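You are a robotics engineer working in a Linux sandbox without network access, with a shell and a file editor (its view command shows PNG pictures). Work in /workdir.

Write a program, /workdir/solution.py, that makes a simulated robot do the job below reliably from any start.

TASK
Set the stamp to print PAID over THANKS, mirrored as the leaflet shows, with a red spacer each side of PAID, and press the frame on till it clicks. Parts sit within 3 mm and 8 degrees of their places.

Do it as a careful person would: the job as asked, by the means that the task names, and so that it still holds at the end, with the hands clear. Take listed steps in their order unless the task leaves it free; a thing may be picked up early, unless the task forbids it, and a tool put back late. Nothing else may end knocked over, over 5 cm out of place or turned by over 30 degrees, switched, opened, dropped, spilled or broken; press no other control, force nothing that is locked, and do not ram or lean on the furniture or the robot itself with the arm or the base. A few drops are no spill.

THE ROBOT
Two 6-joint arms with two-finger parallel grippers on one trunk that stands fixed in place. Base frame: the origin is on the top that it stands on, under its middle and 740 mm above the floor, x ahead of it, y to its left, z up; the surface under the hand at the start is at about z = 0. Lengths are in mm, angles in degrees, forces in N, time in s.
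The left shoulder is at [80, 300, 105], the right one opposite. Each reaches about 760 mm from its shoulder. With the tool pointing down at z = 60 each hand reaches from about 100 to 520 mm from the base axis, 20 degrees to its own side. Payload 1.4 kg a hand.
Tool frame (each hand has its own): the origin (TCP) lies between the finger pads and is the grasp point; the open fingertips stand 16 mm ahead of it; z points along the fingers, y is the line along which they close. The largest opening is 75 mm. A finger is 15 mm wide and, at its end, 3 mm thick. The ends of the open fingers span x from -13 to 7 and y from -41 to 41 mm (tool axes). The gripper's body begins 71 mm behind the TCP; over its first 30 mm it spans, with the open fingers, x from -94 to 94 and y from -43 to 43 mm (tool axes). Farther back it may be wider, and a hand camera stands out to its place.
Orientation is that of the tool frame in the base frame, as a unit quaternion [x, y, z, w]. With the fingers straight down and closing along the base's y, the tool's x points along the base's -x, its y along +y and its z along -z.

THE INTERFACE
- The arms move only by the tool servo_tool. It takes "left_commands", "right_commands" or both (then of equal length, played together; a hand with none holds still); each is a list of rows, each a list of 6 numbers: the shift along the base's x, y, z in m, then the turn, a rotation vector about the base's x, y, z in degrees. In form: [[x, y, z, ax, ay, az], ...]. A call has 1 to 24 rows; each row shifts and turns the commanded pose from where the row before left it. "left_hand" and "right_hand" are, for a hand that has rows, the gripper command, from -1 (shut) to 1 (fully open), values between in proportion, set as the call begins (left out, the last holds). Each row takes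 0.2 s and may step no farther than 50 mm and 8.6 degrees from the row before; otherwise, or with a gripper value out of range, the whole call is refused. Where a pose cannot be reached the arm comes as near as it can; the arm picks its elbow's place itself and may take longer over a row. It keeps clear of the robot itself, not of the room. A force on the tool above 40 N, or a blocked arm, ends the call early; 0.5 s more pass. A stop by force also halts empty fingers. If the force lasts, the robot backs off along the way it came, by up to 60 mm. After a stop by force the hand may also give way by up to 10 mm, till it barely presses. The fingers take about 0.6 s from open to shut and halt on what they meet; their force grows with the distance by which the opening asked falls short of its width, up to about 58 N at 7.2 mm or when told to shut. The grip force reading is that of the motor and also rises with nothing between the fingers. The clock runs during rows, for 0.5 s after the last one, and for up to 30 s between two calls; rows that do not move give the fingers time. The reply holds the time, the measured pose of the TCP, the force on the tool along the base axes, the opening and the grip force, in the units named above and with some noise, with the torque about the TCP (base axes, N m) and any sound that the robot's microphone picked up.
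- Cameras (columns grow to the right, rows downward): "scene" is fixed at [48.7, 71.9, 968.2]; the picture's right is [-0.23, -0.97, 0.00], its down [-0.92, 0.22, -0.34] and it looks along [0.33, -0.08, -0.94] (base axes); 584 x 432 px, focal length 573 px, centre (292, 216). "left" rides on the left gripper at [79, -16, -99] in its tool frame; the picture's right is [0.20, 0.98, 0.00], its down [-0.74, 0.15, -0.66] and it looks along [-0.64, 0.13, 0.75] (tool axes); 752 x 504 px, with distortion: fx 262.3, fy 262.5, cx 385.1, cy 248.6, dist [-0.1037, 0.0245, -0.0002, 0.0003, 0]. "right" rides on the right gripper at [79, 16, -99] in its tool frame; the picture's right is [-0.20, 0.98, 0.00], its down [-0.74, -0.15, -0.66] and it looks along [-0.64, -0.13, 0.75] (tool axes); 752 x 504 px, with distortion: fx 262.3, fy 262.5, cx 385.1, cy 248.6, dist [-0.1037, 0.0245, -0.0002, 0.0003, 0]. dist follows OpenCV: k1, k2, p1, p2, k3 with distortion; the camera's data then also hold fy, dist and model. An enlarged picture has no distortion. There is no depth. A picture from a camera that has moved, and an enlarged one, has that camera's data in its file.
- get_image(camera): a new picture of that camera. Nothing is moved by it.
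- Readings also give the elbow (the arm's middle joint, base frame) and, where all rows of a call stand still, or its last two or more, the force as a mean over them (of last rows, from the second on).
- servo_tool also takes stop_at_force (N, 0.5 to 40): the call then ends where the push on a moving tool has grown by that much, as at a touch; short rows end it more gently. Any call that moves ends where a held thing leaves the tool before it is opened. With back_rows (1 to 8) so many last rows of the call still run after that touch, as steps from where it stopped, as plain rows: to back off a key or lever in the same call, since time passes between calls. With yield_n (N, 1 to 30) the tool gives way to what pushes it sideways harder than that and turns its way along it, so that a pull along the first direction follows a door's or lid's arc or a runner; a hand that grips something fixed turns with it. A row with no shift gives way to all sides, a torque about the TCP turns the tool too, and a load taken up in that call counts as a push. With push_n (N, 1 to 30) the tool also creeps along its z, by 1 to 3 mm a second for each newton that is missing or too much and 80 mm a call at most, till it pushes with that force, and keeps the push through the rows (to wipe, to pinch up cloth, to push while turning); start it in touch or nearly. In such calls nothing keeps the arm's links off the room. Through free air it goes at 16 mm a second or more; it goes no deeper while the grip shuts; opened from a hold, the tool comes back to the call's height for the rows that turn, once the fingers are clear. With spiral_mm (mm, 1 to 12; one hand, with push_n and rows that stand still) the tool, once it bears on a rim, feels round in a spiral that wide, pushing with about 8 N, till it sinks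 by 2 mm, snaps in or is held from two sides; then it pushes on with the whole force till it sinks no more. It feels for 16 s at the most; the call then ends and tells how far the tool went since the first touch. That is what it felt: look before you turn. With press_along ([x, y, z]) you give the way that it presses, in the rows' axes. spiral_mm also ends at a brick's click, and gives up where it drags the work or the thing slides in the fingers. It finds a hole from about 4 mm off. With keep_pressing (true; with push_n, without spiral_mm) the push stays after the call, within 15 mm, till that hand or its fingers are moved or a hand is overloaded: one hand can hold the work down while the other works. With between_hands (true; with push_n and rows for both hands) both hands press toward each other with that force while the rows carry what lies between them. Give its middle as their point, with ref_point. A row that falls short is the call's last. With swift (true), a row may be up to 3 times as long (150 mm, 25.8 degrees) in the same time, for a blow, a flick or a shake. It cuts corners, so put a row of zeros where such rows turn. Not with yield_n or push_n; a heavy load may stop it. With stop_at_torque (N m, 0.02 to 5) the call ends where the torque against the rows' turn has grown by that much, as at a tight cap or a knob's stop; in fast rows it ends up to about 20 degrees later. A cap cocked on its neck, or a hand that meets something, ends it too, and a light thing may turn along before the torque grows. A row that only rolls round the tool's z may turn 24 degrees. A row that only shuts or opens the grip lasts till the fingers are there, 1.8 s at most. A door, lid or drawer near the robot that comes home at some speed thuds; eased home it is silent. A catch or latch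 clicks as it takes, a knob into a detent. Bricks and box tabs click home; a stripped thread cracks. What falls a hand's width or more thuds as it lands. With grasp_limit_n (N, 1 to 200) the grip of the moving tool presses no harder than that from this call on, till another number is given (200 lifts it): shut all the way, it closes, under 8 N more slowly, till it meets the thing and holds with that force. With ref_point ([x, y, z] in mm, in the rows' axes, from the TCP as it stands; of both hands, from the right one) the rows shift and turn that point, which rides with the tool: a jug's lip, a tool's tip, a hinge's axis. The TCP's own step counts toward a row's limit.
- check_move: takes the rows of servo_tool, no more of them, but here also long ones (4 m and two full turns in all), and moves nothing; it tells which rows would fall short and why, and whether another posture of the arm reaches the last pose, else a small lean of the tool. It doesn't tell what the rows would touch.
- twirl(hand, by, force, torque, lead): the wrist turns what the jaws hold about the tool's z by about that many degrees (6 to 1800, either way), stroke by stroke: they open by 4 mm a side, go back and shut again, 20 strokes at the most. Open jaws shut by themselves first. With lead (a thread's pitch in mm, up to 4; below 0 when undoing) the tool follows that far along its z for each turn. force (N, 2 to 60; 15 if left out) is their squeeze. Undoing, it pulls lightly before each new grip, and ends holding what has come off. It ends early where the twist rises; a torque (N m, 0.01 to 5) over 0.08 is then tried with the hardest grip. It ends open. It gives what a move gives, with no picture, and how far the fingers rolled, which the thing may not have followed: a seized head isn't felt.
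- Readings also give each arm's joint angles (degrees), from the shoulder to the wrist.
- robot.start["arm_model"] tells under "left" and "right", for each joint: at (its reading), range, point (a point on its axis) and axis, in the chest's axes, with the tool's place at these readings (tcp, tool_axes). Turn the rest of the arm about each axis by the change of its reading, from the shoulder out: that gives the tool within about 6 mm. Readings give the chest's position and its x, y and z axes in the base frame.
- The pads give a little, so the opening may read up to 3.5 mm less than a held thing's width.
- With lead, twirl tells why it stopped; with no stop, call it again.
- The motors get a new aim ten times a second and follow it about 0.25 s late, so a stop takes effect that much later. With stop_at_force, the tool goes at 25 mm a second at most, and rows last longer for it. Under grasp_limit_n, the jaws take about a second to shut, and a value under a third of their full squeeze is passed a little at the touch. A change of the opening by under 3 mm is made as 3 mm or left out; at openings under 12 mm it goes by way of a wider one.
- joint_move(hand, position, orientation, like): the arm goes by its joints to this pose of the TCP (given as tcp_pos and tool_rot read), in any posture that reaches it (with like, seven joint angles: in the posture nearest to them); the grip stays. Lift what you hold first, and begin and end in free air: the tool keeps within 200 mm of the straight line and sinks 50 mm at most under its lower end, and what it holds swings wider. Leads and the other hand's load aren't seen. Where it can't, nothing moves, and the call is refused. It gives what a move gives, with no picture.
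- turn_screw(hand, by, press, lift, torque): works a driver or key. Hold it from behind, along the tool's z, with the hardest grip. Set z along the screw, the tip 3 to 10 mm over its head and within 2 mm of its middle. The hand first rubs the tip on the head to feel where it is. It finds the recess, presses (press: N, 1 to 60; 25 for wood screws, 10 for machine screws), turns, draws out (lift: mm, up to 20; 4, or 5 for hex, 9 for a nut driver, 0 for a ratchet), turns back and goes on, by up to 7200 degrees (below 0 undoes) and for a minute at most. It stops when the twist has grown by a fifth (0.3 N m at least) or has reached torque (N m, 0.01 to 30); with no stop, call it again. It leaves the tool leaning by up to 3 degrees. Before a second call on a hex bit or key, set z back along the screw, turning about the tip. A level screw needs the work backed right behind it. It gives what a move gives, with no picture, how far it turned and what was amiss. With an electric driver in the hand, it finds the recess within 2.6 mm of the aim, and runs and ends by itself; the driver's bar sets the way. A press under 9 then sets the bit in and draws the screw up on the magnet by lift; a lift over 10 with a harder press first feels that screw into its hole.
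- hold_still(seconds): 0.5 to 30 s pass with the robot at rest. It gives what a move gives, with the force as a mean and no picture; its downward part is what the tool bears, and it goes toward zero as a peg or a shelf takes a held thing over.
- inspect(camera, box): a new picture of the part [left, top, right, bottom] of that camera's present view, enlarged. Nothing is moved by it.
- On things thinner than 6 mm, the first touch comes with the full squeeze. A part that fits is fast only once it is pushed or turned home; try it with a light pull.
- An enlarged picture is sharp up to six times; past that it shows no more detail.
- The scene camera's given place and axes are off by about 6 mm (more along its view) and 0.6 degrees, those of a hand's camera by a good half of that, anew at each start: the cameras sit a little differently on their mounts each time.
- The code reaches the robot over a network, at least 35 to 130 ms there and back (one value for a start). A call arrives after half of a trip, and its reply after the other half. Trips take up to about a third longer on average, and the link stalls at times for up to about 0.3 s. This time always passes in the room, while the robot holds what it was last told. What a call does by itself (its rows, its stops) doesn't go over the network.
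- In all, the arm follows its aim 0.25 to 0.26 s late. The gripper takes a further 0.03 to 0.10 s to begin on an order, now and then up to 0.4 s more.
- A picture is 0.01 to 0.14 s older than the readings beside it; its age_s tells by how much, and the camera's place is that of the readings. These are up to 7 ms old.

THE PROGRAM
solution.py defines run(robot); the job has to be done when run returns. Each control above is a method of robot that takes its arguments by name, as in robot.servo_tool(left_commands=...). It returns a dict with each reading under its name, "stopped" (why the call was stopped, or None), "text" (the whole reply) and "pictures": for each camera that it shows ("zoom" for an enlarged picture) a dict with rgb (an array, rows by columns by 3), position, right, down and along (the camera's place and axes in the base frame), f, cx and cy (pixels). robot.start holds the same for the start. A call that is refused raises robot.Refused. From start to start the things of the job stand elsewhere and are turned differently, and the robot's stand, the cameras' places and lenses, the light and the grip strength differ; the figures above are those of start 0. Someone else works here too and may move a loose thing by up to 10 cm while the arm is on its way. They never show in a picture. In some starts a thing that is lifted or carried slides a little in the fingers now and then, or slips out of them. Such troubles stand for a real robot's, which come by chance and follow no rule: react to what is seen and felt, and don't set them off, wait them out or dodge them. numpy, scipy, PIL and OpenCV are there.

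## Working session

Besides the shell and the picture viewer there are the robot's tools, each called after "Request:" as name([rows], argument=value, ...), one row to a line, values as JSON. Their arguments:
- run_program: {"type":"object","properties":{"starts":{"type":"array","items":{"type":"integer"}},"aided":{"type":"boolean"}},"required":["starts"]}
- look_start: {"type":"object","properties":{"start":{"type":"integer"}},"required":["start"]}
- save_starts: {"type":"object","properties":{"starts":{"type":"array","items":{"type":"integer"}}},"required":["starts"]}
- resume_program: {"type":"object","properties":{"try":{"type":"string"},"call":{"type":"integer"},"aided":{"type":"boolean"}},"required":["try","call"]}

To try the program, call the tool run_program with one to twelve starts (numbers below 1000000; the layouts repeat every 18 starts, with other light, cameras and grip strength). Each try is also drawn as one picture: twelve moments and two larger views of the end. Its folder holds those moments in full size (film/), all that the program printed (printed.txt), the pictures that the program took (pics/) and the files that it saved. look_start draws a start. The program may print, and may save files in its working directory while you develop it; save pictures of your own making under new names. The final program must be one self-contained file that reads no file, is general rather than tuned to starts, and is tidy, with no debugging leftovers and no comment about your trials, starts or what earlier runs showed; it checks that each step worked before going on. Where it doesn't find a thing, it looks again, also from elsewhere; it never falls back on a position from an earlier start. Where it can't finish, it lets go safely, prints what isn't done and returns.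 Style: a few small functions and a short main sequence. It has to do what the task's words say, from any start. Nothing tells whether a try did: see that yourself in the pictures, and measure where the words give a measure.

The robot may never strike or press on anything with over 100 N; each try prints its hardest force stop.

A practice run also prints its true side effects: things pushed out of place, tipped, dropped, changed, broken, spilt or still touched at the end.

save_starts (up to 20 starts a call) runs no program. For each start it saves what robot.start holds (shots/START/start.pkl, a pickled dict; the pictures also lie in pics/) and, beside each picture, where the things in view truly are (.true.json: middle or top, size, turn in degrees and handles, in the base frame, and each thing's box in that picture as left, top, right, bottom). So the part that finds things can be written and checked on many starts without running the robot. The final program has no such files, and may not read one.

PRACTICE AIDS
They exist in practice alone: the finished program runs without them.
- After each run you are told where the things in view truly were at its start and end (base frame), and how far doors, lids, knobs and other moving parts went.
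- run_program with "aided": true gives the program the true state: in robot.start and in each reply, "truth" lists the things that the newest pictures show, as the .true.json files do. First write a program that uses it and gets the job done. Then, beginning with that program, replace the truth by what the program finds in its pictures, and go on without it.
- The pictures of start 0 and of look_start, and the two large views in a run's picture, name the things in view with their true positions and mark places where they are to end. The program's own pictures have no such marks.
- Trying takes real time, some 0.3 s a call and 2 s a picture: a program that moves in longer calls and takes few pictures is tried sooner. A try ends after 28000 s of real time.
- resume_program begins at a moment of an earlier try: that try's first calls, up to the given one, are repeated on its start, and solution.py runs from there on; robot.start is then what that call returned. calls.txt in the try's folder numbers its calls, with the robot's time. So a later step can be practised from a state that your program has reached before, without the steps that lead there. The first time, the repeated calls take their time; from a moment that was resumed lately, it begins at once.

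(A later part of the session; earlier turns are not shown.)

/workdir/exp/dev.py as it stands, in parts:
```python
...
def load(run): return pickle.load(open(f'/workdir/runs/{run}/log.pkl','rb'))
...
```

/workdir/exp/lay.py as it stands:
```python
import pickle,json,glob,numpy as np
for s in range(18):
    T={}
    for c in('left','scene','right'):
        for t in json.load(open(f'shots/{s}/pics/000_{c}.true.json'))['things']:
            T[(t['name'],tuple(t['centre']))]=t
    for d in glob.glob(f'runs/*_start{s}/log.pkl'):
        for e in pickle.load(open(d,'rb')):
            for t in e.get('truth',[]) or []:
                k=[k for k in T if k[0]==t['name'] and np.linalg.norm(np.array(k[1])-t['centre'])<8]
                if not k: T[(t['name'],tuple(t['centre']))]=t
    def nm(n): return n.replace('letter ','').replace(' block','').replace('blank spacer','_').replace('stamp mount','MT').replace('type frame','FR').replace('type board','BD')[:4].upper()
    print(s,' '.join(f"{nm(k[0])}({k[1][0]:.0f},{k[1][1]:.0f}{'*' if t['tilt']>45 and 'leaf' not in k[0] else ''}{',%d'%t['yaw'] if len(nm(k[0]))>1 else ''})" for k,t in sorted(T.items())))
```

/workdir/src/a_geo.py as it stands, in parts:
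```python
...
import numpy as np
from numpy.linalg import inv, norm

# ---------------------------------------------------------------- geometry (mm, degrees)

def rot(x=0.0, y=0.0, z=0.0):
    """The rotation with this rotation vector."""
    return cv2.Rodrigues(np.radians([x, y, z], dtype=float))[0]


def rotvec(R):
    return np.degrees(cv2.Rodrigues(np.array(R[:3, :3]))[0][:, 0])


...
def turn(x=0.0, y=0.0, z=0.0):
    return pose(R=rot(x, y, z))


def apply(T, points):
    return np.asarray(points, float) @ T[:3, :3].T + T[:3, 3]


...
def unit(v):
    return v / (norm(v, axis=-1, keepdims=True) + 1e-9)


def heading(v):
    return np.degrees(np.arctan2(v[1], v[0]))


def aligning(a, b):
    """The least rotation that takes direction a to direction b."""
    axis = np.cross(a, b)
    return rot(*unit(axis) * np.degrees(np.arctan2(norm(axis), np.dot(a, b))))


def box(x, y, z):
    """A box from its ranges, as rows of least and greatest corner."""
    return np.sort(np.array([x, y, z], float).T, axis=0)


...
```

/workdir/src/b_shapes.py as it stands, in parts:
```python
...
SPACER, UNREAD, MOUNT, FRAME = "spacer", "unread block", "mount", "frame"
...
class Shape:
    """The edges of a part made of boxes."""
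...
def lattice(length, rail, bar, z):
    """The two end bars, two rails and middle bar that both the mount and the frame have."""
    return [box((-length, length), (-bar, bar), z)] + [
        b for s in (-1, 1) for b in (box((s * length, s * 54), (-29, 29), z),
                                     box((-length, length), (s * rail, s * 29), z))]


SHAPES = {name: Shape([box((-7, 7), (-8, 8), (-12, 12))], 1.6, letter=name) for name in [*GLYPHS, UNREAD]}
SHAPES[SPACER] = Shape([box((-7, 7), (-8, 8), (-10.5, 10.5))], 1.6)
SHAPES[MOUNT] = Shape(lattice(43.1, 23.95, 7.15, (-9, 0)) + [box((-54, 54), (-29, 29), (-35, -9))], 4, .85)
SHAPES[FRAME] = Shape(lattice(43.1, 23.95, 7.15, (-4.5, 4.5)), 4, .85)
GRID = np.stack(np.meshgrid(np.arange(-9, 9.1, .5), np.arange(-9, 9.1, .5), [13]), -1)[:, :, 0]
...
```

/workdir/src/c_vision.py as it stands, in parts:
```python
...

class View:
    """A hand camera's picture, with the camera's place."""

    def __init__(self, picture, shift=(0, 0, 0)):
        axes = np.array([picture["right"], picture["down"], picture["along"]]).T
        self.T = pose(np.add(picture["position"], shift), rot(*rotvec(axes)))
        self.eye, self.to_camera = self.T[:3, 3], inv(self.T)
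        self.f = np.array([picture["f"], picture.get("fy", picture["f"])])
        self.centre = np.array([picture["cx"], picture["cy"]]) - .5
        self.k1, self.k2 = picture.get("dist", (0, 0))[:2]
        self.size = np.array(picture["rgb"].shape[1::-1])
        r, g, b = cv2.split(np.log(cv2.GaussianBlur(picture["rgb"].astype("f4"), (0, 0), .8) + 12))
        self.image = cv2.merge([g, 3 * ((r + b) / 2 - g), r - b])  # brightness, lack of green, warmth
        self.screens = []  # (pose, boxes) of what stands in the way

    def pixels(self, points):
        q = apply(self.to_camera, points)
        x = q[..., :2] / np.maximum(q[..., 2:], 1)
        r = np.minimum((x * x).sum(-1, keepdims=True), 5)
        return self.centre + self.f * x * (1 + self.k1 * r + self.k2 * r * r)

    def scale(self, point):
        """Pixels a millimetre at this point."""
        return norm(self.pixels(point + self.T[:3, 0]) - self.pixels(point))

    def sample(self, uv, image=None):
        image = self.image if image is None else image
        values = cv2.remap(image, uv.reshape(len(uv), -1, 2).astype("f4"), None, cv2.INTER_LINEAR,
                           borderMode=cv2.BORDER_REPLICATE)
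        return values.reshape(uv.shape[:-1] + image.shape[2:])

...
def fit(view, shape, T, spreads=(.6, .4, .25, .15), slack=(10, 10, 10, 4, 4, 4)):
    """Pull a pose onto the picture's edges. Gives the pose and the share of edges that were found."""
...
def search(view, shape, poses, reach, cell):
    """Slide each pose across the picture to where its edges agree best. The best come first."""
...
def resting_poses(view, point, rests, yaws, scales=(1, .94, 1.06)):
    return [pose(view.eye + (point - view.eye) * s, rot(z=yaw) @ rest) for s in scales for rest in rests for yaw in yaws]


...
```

View /workdir/start0/pics/000_scene.png

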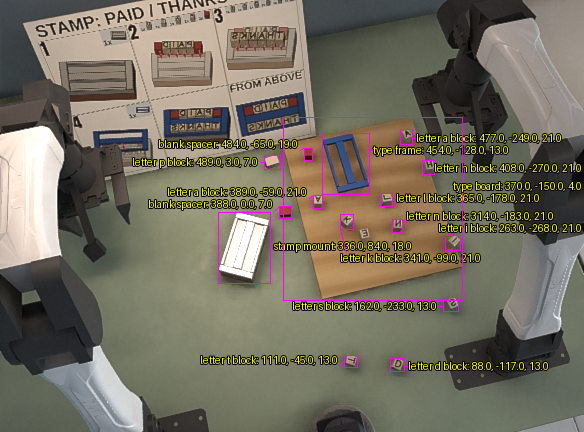

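```bash
cd /workdir; python exp/lay.py; python - <<'E'
import json,pickle
print(json.dumps(json.load(open('shots/0/pics/000_scene.true.json')))[:1500])
s=pickle.load(open('shots/0/start.pkl','rb'))
print(s.keys()); print(s['arm_model']['left'])
E
```

```text
0 _(388,0*) _(484,-65) A(389,-59) A(477,-249) D(88,-117) E(310,-122) H(408,-270) I(263,-268) K(341,-99) L(365,-178) N(314,-183) P(489,3*) S(162,-233) T(111,-45) MT(336,84,-28) BD(370,-150,-90) FR(454,-128,1)
1 _(322,-129) _(488,-97) A(360,-175) A(425,-326) D(283,-210) E(304,-177) H(378,-321) I(241,-120) K(455,-121) L(360,-231) N(347,-52*) P(413,-215) S(134,-217) T(281,-353*) MT(294,54,47) BD(365,-203,-89) FR(498,-290,120)
2 _(346,-295*) _(419,-58) A(198,-27*) A(416,-141) D(153,-272) E(310,-122) H(364,-220) I(165,-36) K(310,-234) L(365,-178) N(547,-270*) P(426,-201) S(301,-37) T(302,-198) STAM(629,147,-91) MT(293,79,55) BD(370,-150,-90) FR(506,-166,175)
3 _(406,-52*) _(508,-320) A(430,-255) A(499,-102) D(130,-335) H(350,-323) I(289,-344) K(399,-219) L(365,-228) N(452,-299) P(349,-190) S(174,-88) T(76,-134) MT(329,18,166) BD(370,-200,-90) FR(485,-200,-90)
4 _(370,-222) _(457,46*) A(312,-23) A(494,-9) D(229,-116) E(310,-72) H(504,-179) I(222,-33) K(410,-124) L(365,-128) N(389,3) P(336,-192) STAM(620,170,-90) MT(350,191,86) BD(370,-100,-90) FR(485,-100,-90)
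5 _(209,69) _(380,-137) A(168,68) A(197,-197*) D(73,-58) E(160,-22) H(309,-164) I(-87,45) K(340,-95) L(215,-78) N(266,98*) P(162,-77) S(85,16) T(87,51) STAM(482,212,-90) MT(199,235,-32) BD(220,-50,-90) FR(327,-14,92)
6 _(386,-22) _(401,-148) A(409,-192) A(497,-46) D(223,-167) H(328,48*) I(109,-91) K(372,-188) L(365,-128) N(315,-23) P(367,19) S(163,-205) T(197,9*) STAM(538,256,-93) MT(261,198,-49) FR(491,-127,93)
7 _(418,-139) _(433,-74) A(347,-297*) A(471,-63) D(202,-145*) E(310,-122) H(514,-228) I(245,-293*) K(420,-298*) L(365,-178) N(422,-240) P(474,-269) S(273,-204) T(160,-49) STAM(544,224,-107) MT(267,72,92) BD(370,-150,-90) FR(485,-150,-90)
8 _(311,-211) _(423,-136) A(419,43*) A(480,-202) D(182,-227) H(515,-196) I(259,-38) K(363,-34) L(365,-128) N(359,-253*) P(364,43*) S(293,-17) T(278,-98) MT(327,133,-54) BD(370,-100,-90) FR(485,-100,-90)
9 _(269,62) _(302,-17) A(268,-129) A(355,-164) D(138,-51) E(260,-22) H(402,-171) I(80,30) K(287,-169) L(315,-78) N(430,61) P(452,-138) S(33,-160) T(174,55) STAM(570,220,-90) MT(285,198,58) BD(320,-50,-90) FR(435,-50,-90)
10 _(326,-290*) _(342,-89) A(308,-97) A(427,-262) D(177,-237) E(260,-122) H(290,-138) I(248,-63) K(427,-5*) L(315,-178) N(418,-228) P(397,-40) S(260,-223) T(101,-83) STAM(574,116,-89) MT(285,102,32) BD(320,-150,-90) FR(435,-150,-90)
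11 _(376,-104) _(423,-8*) A(356,-4*) A(383,-235) D(280,-112) H(340,-137) I(137,8) K(489,-230) L(365,-178) N(398,-274) P(404,-192) S(190,-145) T(200,-235*) MT(296,164,154) BD(370,-150,-90) FR(485,-150,-90)
12 _(414,-95) _(543,-70*) A(334,-125) A(426,-182) D(232,-18) E(310,-72) H(345,43*) I(181,-19) K(485,-34) L(365,-128) N(314,-6) P(431,17) S(289,-245) T(232,-91) STAM(620,170,-90) MT(268,209,-77) BD(370,-100,-90) FR(515,-169,154)
13 _(329,-110) _(443,-1) A(413,-89) A(457,-67) D(283,-249) E(310,-72) H(332,-235) I(259,-251*) K(416,-199) L(365,-128) N(365,-184) P(343,-69) S(80,-50) T(201,-59*) MT(311,120,174) BD(370,-100,-90) FR(500,-179,11)
14 _(281,-126) _(322,-192) A(283,-221) A(376,-221) D(184,-166) E(260,-72) H(338,-64) I(116,-187) K(411,-243*) L(315,-128) N(446,-191) P(425,52*) S(79,-69) T(129,-67) STAM(580,193,-89) MT(208,153,149) BD(320,-100,-90) FR(408,-71,-67)
15 _(326,-137) _(460,16) A(310,-13) A(424,-221) D(40,-162) H(464,-67) I(303,-246) K(232,21) L(365,-128) N(428,-23) P(383,51*) S(158,-13) T(193,-27*) STAM(627,285,-90) MT(346,146,-14) FR(509,-154,-127)
16 _(360,45*) _(407,-71) A(344,-65) A(434,-29) D(251,-144) H(507,-209) I(198,-214*) K(326,-201) L(365,-128) N(414,-126) P(473,15) S(154,-228) T(295,-217) STAM(625,253,-89) MT(352,128,49) FR(510,-127,134)
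17 _(340,-54*) _(396,-309) A(497,-107) A(511,-324) D(120,-172) E(310,-172) H(453,-76) I(285,-135) K(452,-344*) L(365,-228) N(365,-98) P(433,-121) S(224,-86) T(44,-113) MT(348,37,5) BD(370,-200,-90) FR(513,-224,65)
{"time_s": 0.0, "things": [{"name": "stamp mount", "centre": [336.0, 84.0, 18.0], "size": [108.0, 58.0, 35.0], "yaw": -28.0, "tilt": 0, "foot_top_z": [0.0, 35.0], "box": [218, 212, 270, 283]}, {"name": "blank spacer", "centre": [388.0, 0.0, 7.0], "size": [14.0, 16.0, 21.0], "yaw": -9.0, "tilt": 90, "foot_top_z": [0.0, 14.0], "box": [279, 206, 291, 218]}, {"name": "letter p block", "centre": [489.0, 3.0, 7.0], "size": [14.0, 16.0, 26.0], "yaw": -168.0, "tilt": 90, "foot_top_z": [0.0, 14.0], "box": [264, 155, 280, 169]}, {"name": "letter a block", "centre": [477.0, -249.0, 21.0], "size": [14.0, 16.0, 26.0], "yaw": -79.0, "tilt": 0, "foot_top_z": [8.0, 34.0], "box": [400, 129, 412, 144]}, {"name": "letter i block", "centre": [263.0, -268.0, 21.0], "size": [14.0, 16.0, 26.0], "yaw": 28.0, "tilt": 0, "foot_top_z": [8.0, 34.0], "box": [445, 235, 460, 250]}, {"name": "letter d block", "centre": [88.0, -117.0, 13.0], "size": [14.0, 16.0, 26.0], "yaw": 53.0, "tilt": 0, "foot_top_z": [0.0, 26.0], "box": [390, 358, 404, 371]}, {"name": "blank spacer", "centre": [484.0, -65.0, 19.0], "size": [14.0, 16.0, 21.0], "yaw": 79.0, "tilt": 0, "foot_top_z": [8.0, 29.0], "box": [304, 148, 312, 160]}, {"name": "letter t block", "centre": [111.0, -45.0, 13.0], "size": [14.0, 16.0, 26.0], "yaw": 151.0, "tilt": 0, "foot_top_z": [0.0, 26.0], "box": [344, 355, 357, 367]}, {"name": "letter h block", "centre": [408.0, -270.0, 21.0], "size": [14.0, 16.0, 26.0], "yaw": 86.0, "tilt": 0, "foot_top_z": [8.0, 3
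dict_keys(['stopped', 'text', 'clock', 'left_tcp_pos', 'left_tool_rot', 'left_ft_force', 'left_wrist_torque', 'left_finger_gap', 'left_finger_force', 'left_joint angles', 'left_elbow', 'right_tcp_pos', 'right_tool_rot', 'right_ft_force', 'right_wrist_torque', 'right_finger_gap', 'right_finger_force', 'right_joint angles', 'right_elbow', 'chest position', 'chest axes', 'pictures', 'arm_model'])
{'at': [0.38, 25.74, 0.0, 76.85, 78.7, 89.69, 0.37], 'range': [[-148.0, 173.0], [-88.0, 118.0], [0.0, 0.0], [2.0, 175.0], [-88.0, 88.0], [2.0, 178.0], [-118.0, 118.0]], 'point': [[60.0, 300.0, -40.9], [80.0, 299.8, 0.0], [80.0, 299.8, 0.0], [194.6, 299.1, 237.8], [446.8, 297.4, 243.0], [484.6, 297.2, 168.1], [444.4, 297.3, 133.7]], 'axis': [[0.0, 0.0, -1.0], [0.0066, 1.0, 0.0], [0.0, 0.0, 0.0], [0.0066, 1.0, 0.0], [0.0066, 1.0, 0.0], [0.9997, -0.0066, -0.0225], [0.0225, 0.0053, 0.9997]], 'slides': [False, False, False, False, False, False, False], 'tcp': [397.4, 296.6, 3.7], 'tool_axes': [[-0.9997, 0.0001, 0.0225], [0.0, 1.0, -0.0053], [-0.0225, -0.0053, -0.9997]]}
```

```bash
cd /workdir; python - <<'E'
import re
s=open('src/b_shapes.py').read()
s=s.replace('''SHAPES[MOUNT] = Shape(lattice(43.1, 23.95, 7.15, (-9, 0)) + [box((-54, 54), (-29, 29), (-35, -9))], 4, .85)
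SHAPES[FRAME] = Shape(lattice(43.1, 23.95, 7.15, (-4.5, 4.5)), 4, .85)''','''SHAPES[MOUNT] = Shape(lattice(42.9, 23.75, 7.25, (-9, 0)) + [box((-54, 54), (-29, 29), (-35, -9))], 4, .85)
SHAPES[FRAME] = Shape(lattice(43.2, 24.05, 6.95, (-4.4, 4.4)), 4, .95)''')
open('src/b_shapes.py','w').write(s)
s=open('src/c_vision.py').read()
s=s.replace('''    def __init__(self, picture, shift=(0, 0, 0)):
        axes = np.array([picture["right"], picture["down"], picture["along"]]).T
        self.T = pose(np.add(picture["position"], shift), rot(*rotvec(axes)))
        self.eye, self.to_camera = self.T[:3, 3], inv(self.T)
''','''    def __init__(self, picture, T, screens=()):
        self.T, self.eye, self.to_camera = T, T[:3, 3], inv(T)
        self.screens = list(screens)  # (pose, boxes) of what stands in the way
''').replace('''        self.screens = []  # (pose, boxes) of what stands in the way
''','').replace('''class View:''','''def camera_pose(picture):
    return pose(picture["position"], rot(*rotvec(np.array([picture["right"], picture["down"], picture["along"]]).T)))


class View:''').replace('''    def scale(self, point):''','''    def rays(self, uv):
        x = seen = (uv - self.centre) / self.f
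        for _ in range(8):
            r = (x * x).sum(-1, keepdims=True)
            x = seen / (1 + self.k1 * r + self.k2 * r * r)
        return unit(x @ self.T[:3, :2].T + self.T[:3, 2])

    def scale(self, point):''')
open('src/c_vision.py','w').write(s)
s=open('src/a_geo.py').read()
s=s.replace("from numpy.linalg import inv, norm\n","from numpy.linalg import inv, norm\nfrom scipy.spatial.transform import Rotation\n")
s=s.replace('''def rotvec(R):
    return np.degrees(cv2.Rodrigues(np.array(R[:3, :3]))[0][:, 0])''','''def rotvec(R):
    return Rotation.from_matrix(R[:3, :3]).as_rotvec(degrees=True)''')
open('src/a_geo.py','w').write(s)
E
cat > src/d_arm.py <<'E'


# ---------------------------------------------------------------- the arms

DOWN = turn(y=180)
FINGER = [(-12, 4.5, (5, 16)), (-25, 6.5, (-6, 5)), (-36, 8, (-16, -6)), (-48, 14, (-27, -16)),
          (-62, 20, (-40, -27)), (-78, 25, (-55, -40)), (-94, 25, (-70, -55))]  # heel, thickness, stretch along z


def hand_boxes(gap):
    fingers = [box((heel, 8), (s * gap / 2, s * (gap / 2 + thick)), z) for heel, thick, z in FINGER for s in (-1, 1)]
    return np.array(fingers + [box((-94, 20), (-45, 45), (-170, -68)), box((60, 102), (-32, 32), (-125, -85))])


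def row(A, B):
    return [*(B[:3, 3] - A[:3, 3]) / 1000, *rotvec(B[:3, :3] @ A[:3, :3].T)]


class Chain:
    """An arm's joints."""

    def __init__(self, start, name):
        model, chest = start["arm_model"][name], pose(start["chest position"], np.transpose(start["chest axes"]))
        self.used = np.any(model["axis"], 1)
        self.axes = unit(np.array(model["axis"])[self.used] @ chest[:3, :3].T)
        self.points = apply(chest, model["point"])[self.used]
        self.home, self.limits = np.array(model["at"])[self.used], np.array(model["range"])[self.used]
        self.tool = chest @ pose(model["tcp"], rot(*rotvec(np.transpose(model["tool_axes"]))))

    def forward(self, q):
        """The tool's pose and its Jacobian."""
        T, axes, points = np.eye(4), [], []
        for axis, point, angle in zip(self.axes, self.points, q - self.home):
            axes.append(T[:3, :3] @ axis)
            points.append(apply(T, point))
            R = rot(*axis * angle)
            T = T @ pose(point - R @ point, R)
        T = T @ self.tool
        return T, np.c_[np.radians(np.cross(axes, T[:3, 3] - points)), axes].T

    def bearing(self, T):
        return heading(apply(T, (-44, 0, -165)) - self.points[0])

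    def solve(self, T):
        """The joint angles for a pose and the least margin to their limits."""
        bearing, sense = self.bearing(T), self.axes[0, 2]
        q = np.array([sense * bearing, 15, 90, 70, 90, -sense * ((heading(T[:3, 1]) - bearing + 90) % 360 - 180)])
        for _ in range(15):
            reached, J = self.forward(q)
            error = np.multiply(row(reached, T), [1000, 1000, 1000, 1, 1, 1])
            if abs(error).max() < .02:
                return q, min((q - self.limits[:, 0]).min(), (self.limits[:, 1] - q).min())
            step = np.linalg.solve(J.T @ J + 1e-3 * np.eye(6), J.T @ error)
            q = q + step * min(1, 25 / abs(step).max())
        return q, -99


class Arm:
    """An arm with its gripper and camera. Its poses are the readings, levelled by what the camera has seen."""

    def __init__(self, robot, name):
        self.robot, self.name, self.chain = robot, name, Chain(robot.start, name)
        self.read(robot.start)
        self.given_camera = inv(self.reading) @ camera_pose(robot.start["pictures"][name])
        self.camera, self.tilt = self.given_camera, np.eye(3)
        self.wide = View(robot.start["pictures"][name], self.camera)

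    def read(self, reply):
        position, quaternion = reply[f"{self.name}_tcp_pos"], reply[f"{self.name}_tool_rot"]
        self.reading = pose(position, Rotation.from_quat(quaternion).as_matrix())
        self.joints = np.array(reply[f"{self.name}_joint angles"])[self.chain.used]
        self.gap, self.force = reply[f"{self.name}_finger_gap"], np.array(reply[f"{self.name}_ft_force"])
        return reply

    def levelling(self, T):
        swing = rot(z=self.chain.bearing(T))
        return swing @ self.tilt @ swing.T

    def as_read(self, T):
        return pose(T[:3, 3], self.levelling(T).T @ T[:3, :3])

    @property
    def pose(self):
        return pose(self.reading[:3, 3], self.levelling(self.reading) @ self.reading[:3, :3])

    def level(self, up):
        """Learn the hand's true tilt from a direction that must be upright. Gives the correction for seen poses."""
        before, swing = self.pose, rot(z=self.chain.bearing(self.reading))
        self.tilt = swing.T @ aligning(up, Z) @ swing @ self.tilt
        return self.pose @ inv(before)

    def play(self, rows, gap=None, **options):
        if gap is not None:
            options[f"{self.name}_hand"] = float(np.clip(gap / 37.5 - 1, -1, 1))
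        for i in range(0, len(rows), 24):
            options[f"{self.name}_commands"] = np.array(rows[i:i + 24], float).tolist()
            reply = self.read(self.robot.servo_tool(**options))
            if reply["stopped"]:
                break
        return reply

    def grip(self, gap, **options):
        return self.play([[0] * 6] * 5, gap, **options)

    def move(self, T, step=20, **options):
        """In a straight line."""
        whole = np.array(row(self.reading, self.as_read(T)))
        n = int(max(norm(whole[:3]) * 1000 / step, norm(whole[3:]) / 6)) + 1
        return self.play([whole / n] * n, **options)

    def path(self, q0, q1):
        n = int(abs(q1 - q0).max() / 6) + 1
        while True:
            poses = [self.chain.forward(q)[0] for q in np.linspace(q0, q1, n + 1)]
            rows = np.array([row(A, B) for A, B in zip(poses, poses[1:])])
            if norm(rows[:, :3], axis=1).max() < .035 and norm(rows[:, 3:], axis=1).max() < 8:
                return poses, rows
            n += 1 + n // 8

    def swing(self, T, **options):
        """By the joints."""
        return self.play(self.path(self.joints, self.chain.solve(self.as_read(T))[0])[1], **options)

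    def look(self, point=None, radius=0):
        """The whole picture, or an enlarged one that shows this far around a point."""
        if point is None:
            picture = self.robot.get_image(camera=self.name)["pictures"][self.name]
        else:
            point = apply(inv(self.pose), point)
            half = np.clip(radius * self.wide.scale(point), 42, 250) * np.array([1.49, 1])
            middle = np.clip(self.wide.pixels(point), half, self.wide.size - half)
            corners = np.r_[middle - half, middle + half].round().astype(int).tolist()
            picture = self.robot.inspect(camera=self.name, box=corners)["pictures"]["zoom"]
        self.reading = camera_pose(picture) @ inv(self.given_camera)
        return View(picture, self.pose @ self.camera, [(self.pose, hand_boxes(self.gap)[:10])])

    def calibrate(self, views):
        """Place the camera by the fingertips, which are dark in all of these like views."""
        view = View({**views[0].picture}, self.given_camera)
        light, ticks, sides, wanted = np.exp(np.max([v.image[..., 0] for v in views], 0)), np.arange(-12, 12, .1), [], []
        for side in (-1, 1):
            tip = np.array([6.5, side * (self.gap / 2 + 1.6), 15])
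            uv = view.pixels(tip) + np.stack(np.meshgrid(ticks, ticks), -1) * view.scale(tip)
            shade = view.sample(uv, light)
            dark = (shade < (np.percentile(shade, 3) + np.median(shade)) / 2).astype("u1")
            _, labels, stats, _ = cv2.connectedComponentsWithStats(dark)
            finger = 1 + stats[1:, cv2.CC_STAT_AREA].argmax()
            end = slice(stats[finger, cv2.CC_STAT_TOP], stats[finger, cv2.CC_STAT_TOP] + 12)
            ray = view.rays(uv[end][labels[end] == finger].mean(0))
            sides.append(np.eye(3) - np.outer(ray, ray))
            wanted.append(sides[-1] @ tip)
        self.camera = pose(np.linalg.solve(sum(sides), sum(wanted)), self.given_camera[:3, :3])
        self.wide = View(self.wide.picture, self.camera)
E
sed -i 's/        self.screens = list(screens)  # (pose, boxes) of what stands in the way/        self.picture, self.screens = picture, list(screens)  # screens: (pose, boxes) of what stands in the way/; s/View({\*\*views\[0\].picture}, /View(views[0].picture, /' src/c_vision.py src/d_arm.py
cat > exp/logger.py <<'E'


# ---- development harness
import pickle, traceback, time as _time
np.set_printoptions(suppress=True, precision=2, linewidth=200)
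LOG = []
def tname(t):
    n = t['name']; return SPACER if 'spacer' in n else n[7].upper() if n.startswith('letter') else MOUNT if 'mount' in n else FRAME if 'frame' in n else n
class Spy:
    def __init__(s, r):
        s._r = r; s.start = r.start; s.Refused = r.Refused; s.truth = r.start.get('truth'); s.n = 0; s._log('start', {}, r.start)
    def _log(s, kind, kw, r):
        e = {k: v for k, v in r.items() if k != 'pictures'}; e['kind'] = kind; e['args'] = kw; e['n'] = s.n; s.n += 1
        e['pics'] = {c: {k: v for k, v in p.items() if k != 'rgb'} for c, p in (r.get('pictures') or {}).items()}
        if r.get('truth'): s.truth = r['truth']
        s.last = r; LOG.append(e)
    def __getattr__(s, name):
        f = getattr(s._r, name)
        def g(**kw):
            r = f(**kw); s._log(name, kw, r); return r
        return g
def note(**kw): LOG[-1].setdefault('notes', {}).update(kw)
_look = Arm.look
def _look2(self, *a, **k):
    v = _look(self, *a, **k); v.n = LOG[-1]['n']; note(T=v.T, screens=v.screens, tool=self.pose, arm=self.name); return v
Arm.look = _look2
_fit = fit
_run = run
def run(robot):
    spy = Spy(robot); t0 = _time.process_time()
    try: _run(spy)
    except Exception: traceback.print_exc(file=__import__('sys').stdout)
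    finally:
        pickle.dump(LOG, open('log.pkl', 'wb')); print('calls', spy.n, 'cpu', round(_time.process_time() - t0))
E
cat > build.py <<'E'
import sys,glob
parts=sorted(glob.glob('/workdir/src/[a-y]_*.py'))
args=sys.argv[1:]
if args==['final']: parts+=['/workdir/src/z_main.py']
elif not args: parts+=['/workdir/src/z_main.py','/workdir/exp/logger.py']
else: parts+=['/workdir/exp/'+a for a in args]+['/workdir/exp/logger.py']
s=''.join(open(p).read() for p in parts); compile(s,'solution.py','exec'); open('/workdir/solution.py','w').write(s); print(len(s.splitlines()),'lines')
E
cat > exp/xcommon.py <<'E'


def tool_at(p, yaw): return pose(p) @ turn(z=yaw) @ DOWN
def polar(arm, r, az, z, lean=0, roll=0):
    return pose(arm.chain.points[0] * [1, 1, 0] + [r * np.cos(np.radians(az)), r * np.sin(np.radians(az)), z]) @ turn(z=az) @ turn(y=lean) @ turn(z=roll) @ DOWN
def raw_zoom(arm):
    p = arm.robot.inspect(camera=arm.name, box=[190, 0, 566, 252])['pictures']['zoom']; return View(p, arm.given_camera)
def calib(arm):
    s = 1 if arm.name == 'left' else -1; vs = []
    for r, az in ((330, 0), (300, -35), (260, -65)):
        arm.swing(polar(arm, r, az * s, 110)); vs.append(raw_zoom(arm))
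    arm.calibrate(vs); print('cam', arm.camera[:3, 3] - arm.given_camera[:3, 3])
def find_mount(arm, p, yaw):
    M = pose(p) @ turn(z=yaw); v = arm.look(p, 70)
    M = search(v, SHAPES[MOUNT], resting_poses(v, np.array(p, float), [np.eye(3)], [yaw - 6, yaw, yaw + 6]), 25, 1)[0]
    M, share = fit(v, SHAPES[MOUNT], M, (1.5, 1, .6, .4, .25, .15)); M = arm.level(M[:3, 2]) @ M
    print('mount', M[:3, 3], heading(M[:3, 0]), share, rotvec(arm.tilt)); return M
E
cat > exp/x1.py <<'E'
def run(robot):
    arm = Arm(robot, 'left'); calib(arm)
    t = [t for t in robot.start['truth'] if 'mount' in t['name']][0]
    p = np.array(t['centre'][:2] + [35.]); yaw = t['yaw']; b = heading(p - arm.chain.points[0])
    yaw = b + (yaw - b + 90) % 180 - 90
    arm.swing(tool_at(p + [0, 0, 70], yaw)); M = find_mount(arm, p, yaw)
    G = M @ pose((0, 15.5, 36)) @ DOWN
    arm.move(G, gap=24)
    rng = np.random.default_rng(0)
    def measure():
        nonlocal M
        v = arm.look(M[:3, 3], 55); M2, share = fit(v, SHAPES[MOUNT], M, (1.5, 1, .6, .4, .25, .15)); note(M=M2, share=share); M = M2
    measure()
    for ax in range(6):
        for s in [1] * 5 + [-1] * 7 + [1] * 2:
            r = np.zeros(6); r[ax] = s * (.0015 if ax < 3 else .8); arm.play([r])
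            if ax < 5: measure()
E
python build.py xcommon.py x1.py; ls runs/008_start2 runs/008_start2/pics | head -20
```

```text
549 lines
runs/008_start2:
calls.txt
film
film.png
log.pkl
pics
printed.txt
solution.py

runs/008_start2/pics:
000_left.json
000_left.png
000_right.json
000_right.png
000_scene.json
000_scene.png
003_left.json
003_left.png
004_zoom.json
004_zoom.png
```

Request:
run_program(starts=[4], aided=true)

```text
start 4: the program ran to its end; ended at 94 s after 164 calls; force stops 0; side effects: none; picture: runs/010_start4/film.png
truly, at the start (base frame, mm): stamp mount middle [350.0, 191.0, 18.0], turned 86.0 degrees; blank spacer middle [457.0, 46.0, 7.0], turned 173.0 degrees; letter p block middle [336.0, -192.0, 21.0], turned 14.0 degrees; letter a block middle [312.0, -23.0, 21.0], turned 58.0 degrees; letter i block middle [222.0, -33.0, 21.0], turned -33.0 degrees; letter d block middle [229.0, -116.0, 21.0], turned 102.0 degrees; blank spacer middle [370.0, -222.0, 19.0], turned 178.0 degrees; letter h block middle [504.0, -179.0, 21.0], turned -165.0 degrees; letter a block middle [494.0, -9.0, 21.0], turned 171.0 degrees; letter n block middle [389.0, 3.0, 21.0], turned 9.0 degrees; letter k block middle [410.0, -124.0, 21.0], turned -153.0 degrees; type frame middle [485.0, -100.0, 13.0], turned -90.0 degrees; letter l block middle [365.0, -128.0, 21.0], turned 176.0 degrees; type board middle [370.0, -100.0, 4.0], turned -90.0 degrees; stamp leaflet middle [620.0, 170.0, 133.0], turned -90.0 degrees; letter e block middle [310.0, -72.0, 21.0], turned -91.0 degrees
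truly, at the end (base frame, mm): stamp mount middle [350.0, 191.0, 18.0], turned 86.0 degrees; blank spacer middle [457.0, 46.0, 7.0], turned 173.0 degrees; letter p block middle [336.0, -192.0, 21.0], turned 14.0 degrees; letter a block middle [312.0, -23.0, 21.0], turned 58.0 degrees; letter i block middle [222.0, -33.0, 21.0], turned -33.0 degrees; letter d block middle [229.0, -116.0, 21.0], turned 102.0 degrees; blank spacer middle [370.0, -222.0, 19.0], turned 178.0 degrees; letter h block middle [504.0, -179.0, 21.0], turned -165.0 degrees; letter a block middle [494.0, -9.0, 21.0], turned 171.0 degrees; letter n block middle [389.0, 3.0, 21.0], turned 9.0 degrees; letter k block middle [410.0, -124.0, 21.0], turned -153.0 degrees; type frame middle [485.0, -100.0, 13.0], turned -90.0 degrees; letter l block middle [365.0, -128.0, 21.0], turned 176.0 degrees; type board middle [370.0, -100.0, 4.0], turned -90.0 degrees; stamp leaflet middle [620.0, 170.0, 133.0], turned -90.0 degrees; letter e block middle [310.0, -72.0, 21.0], turned -91.0 degrees
cam [ 7.44 -1.04 -9.51]
mount [349.64 188.39  33.35] -92.77319535151919 0.7119637907357464 [ 2.19  1.51 -0.  ]
calls 165 cpu 8
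```

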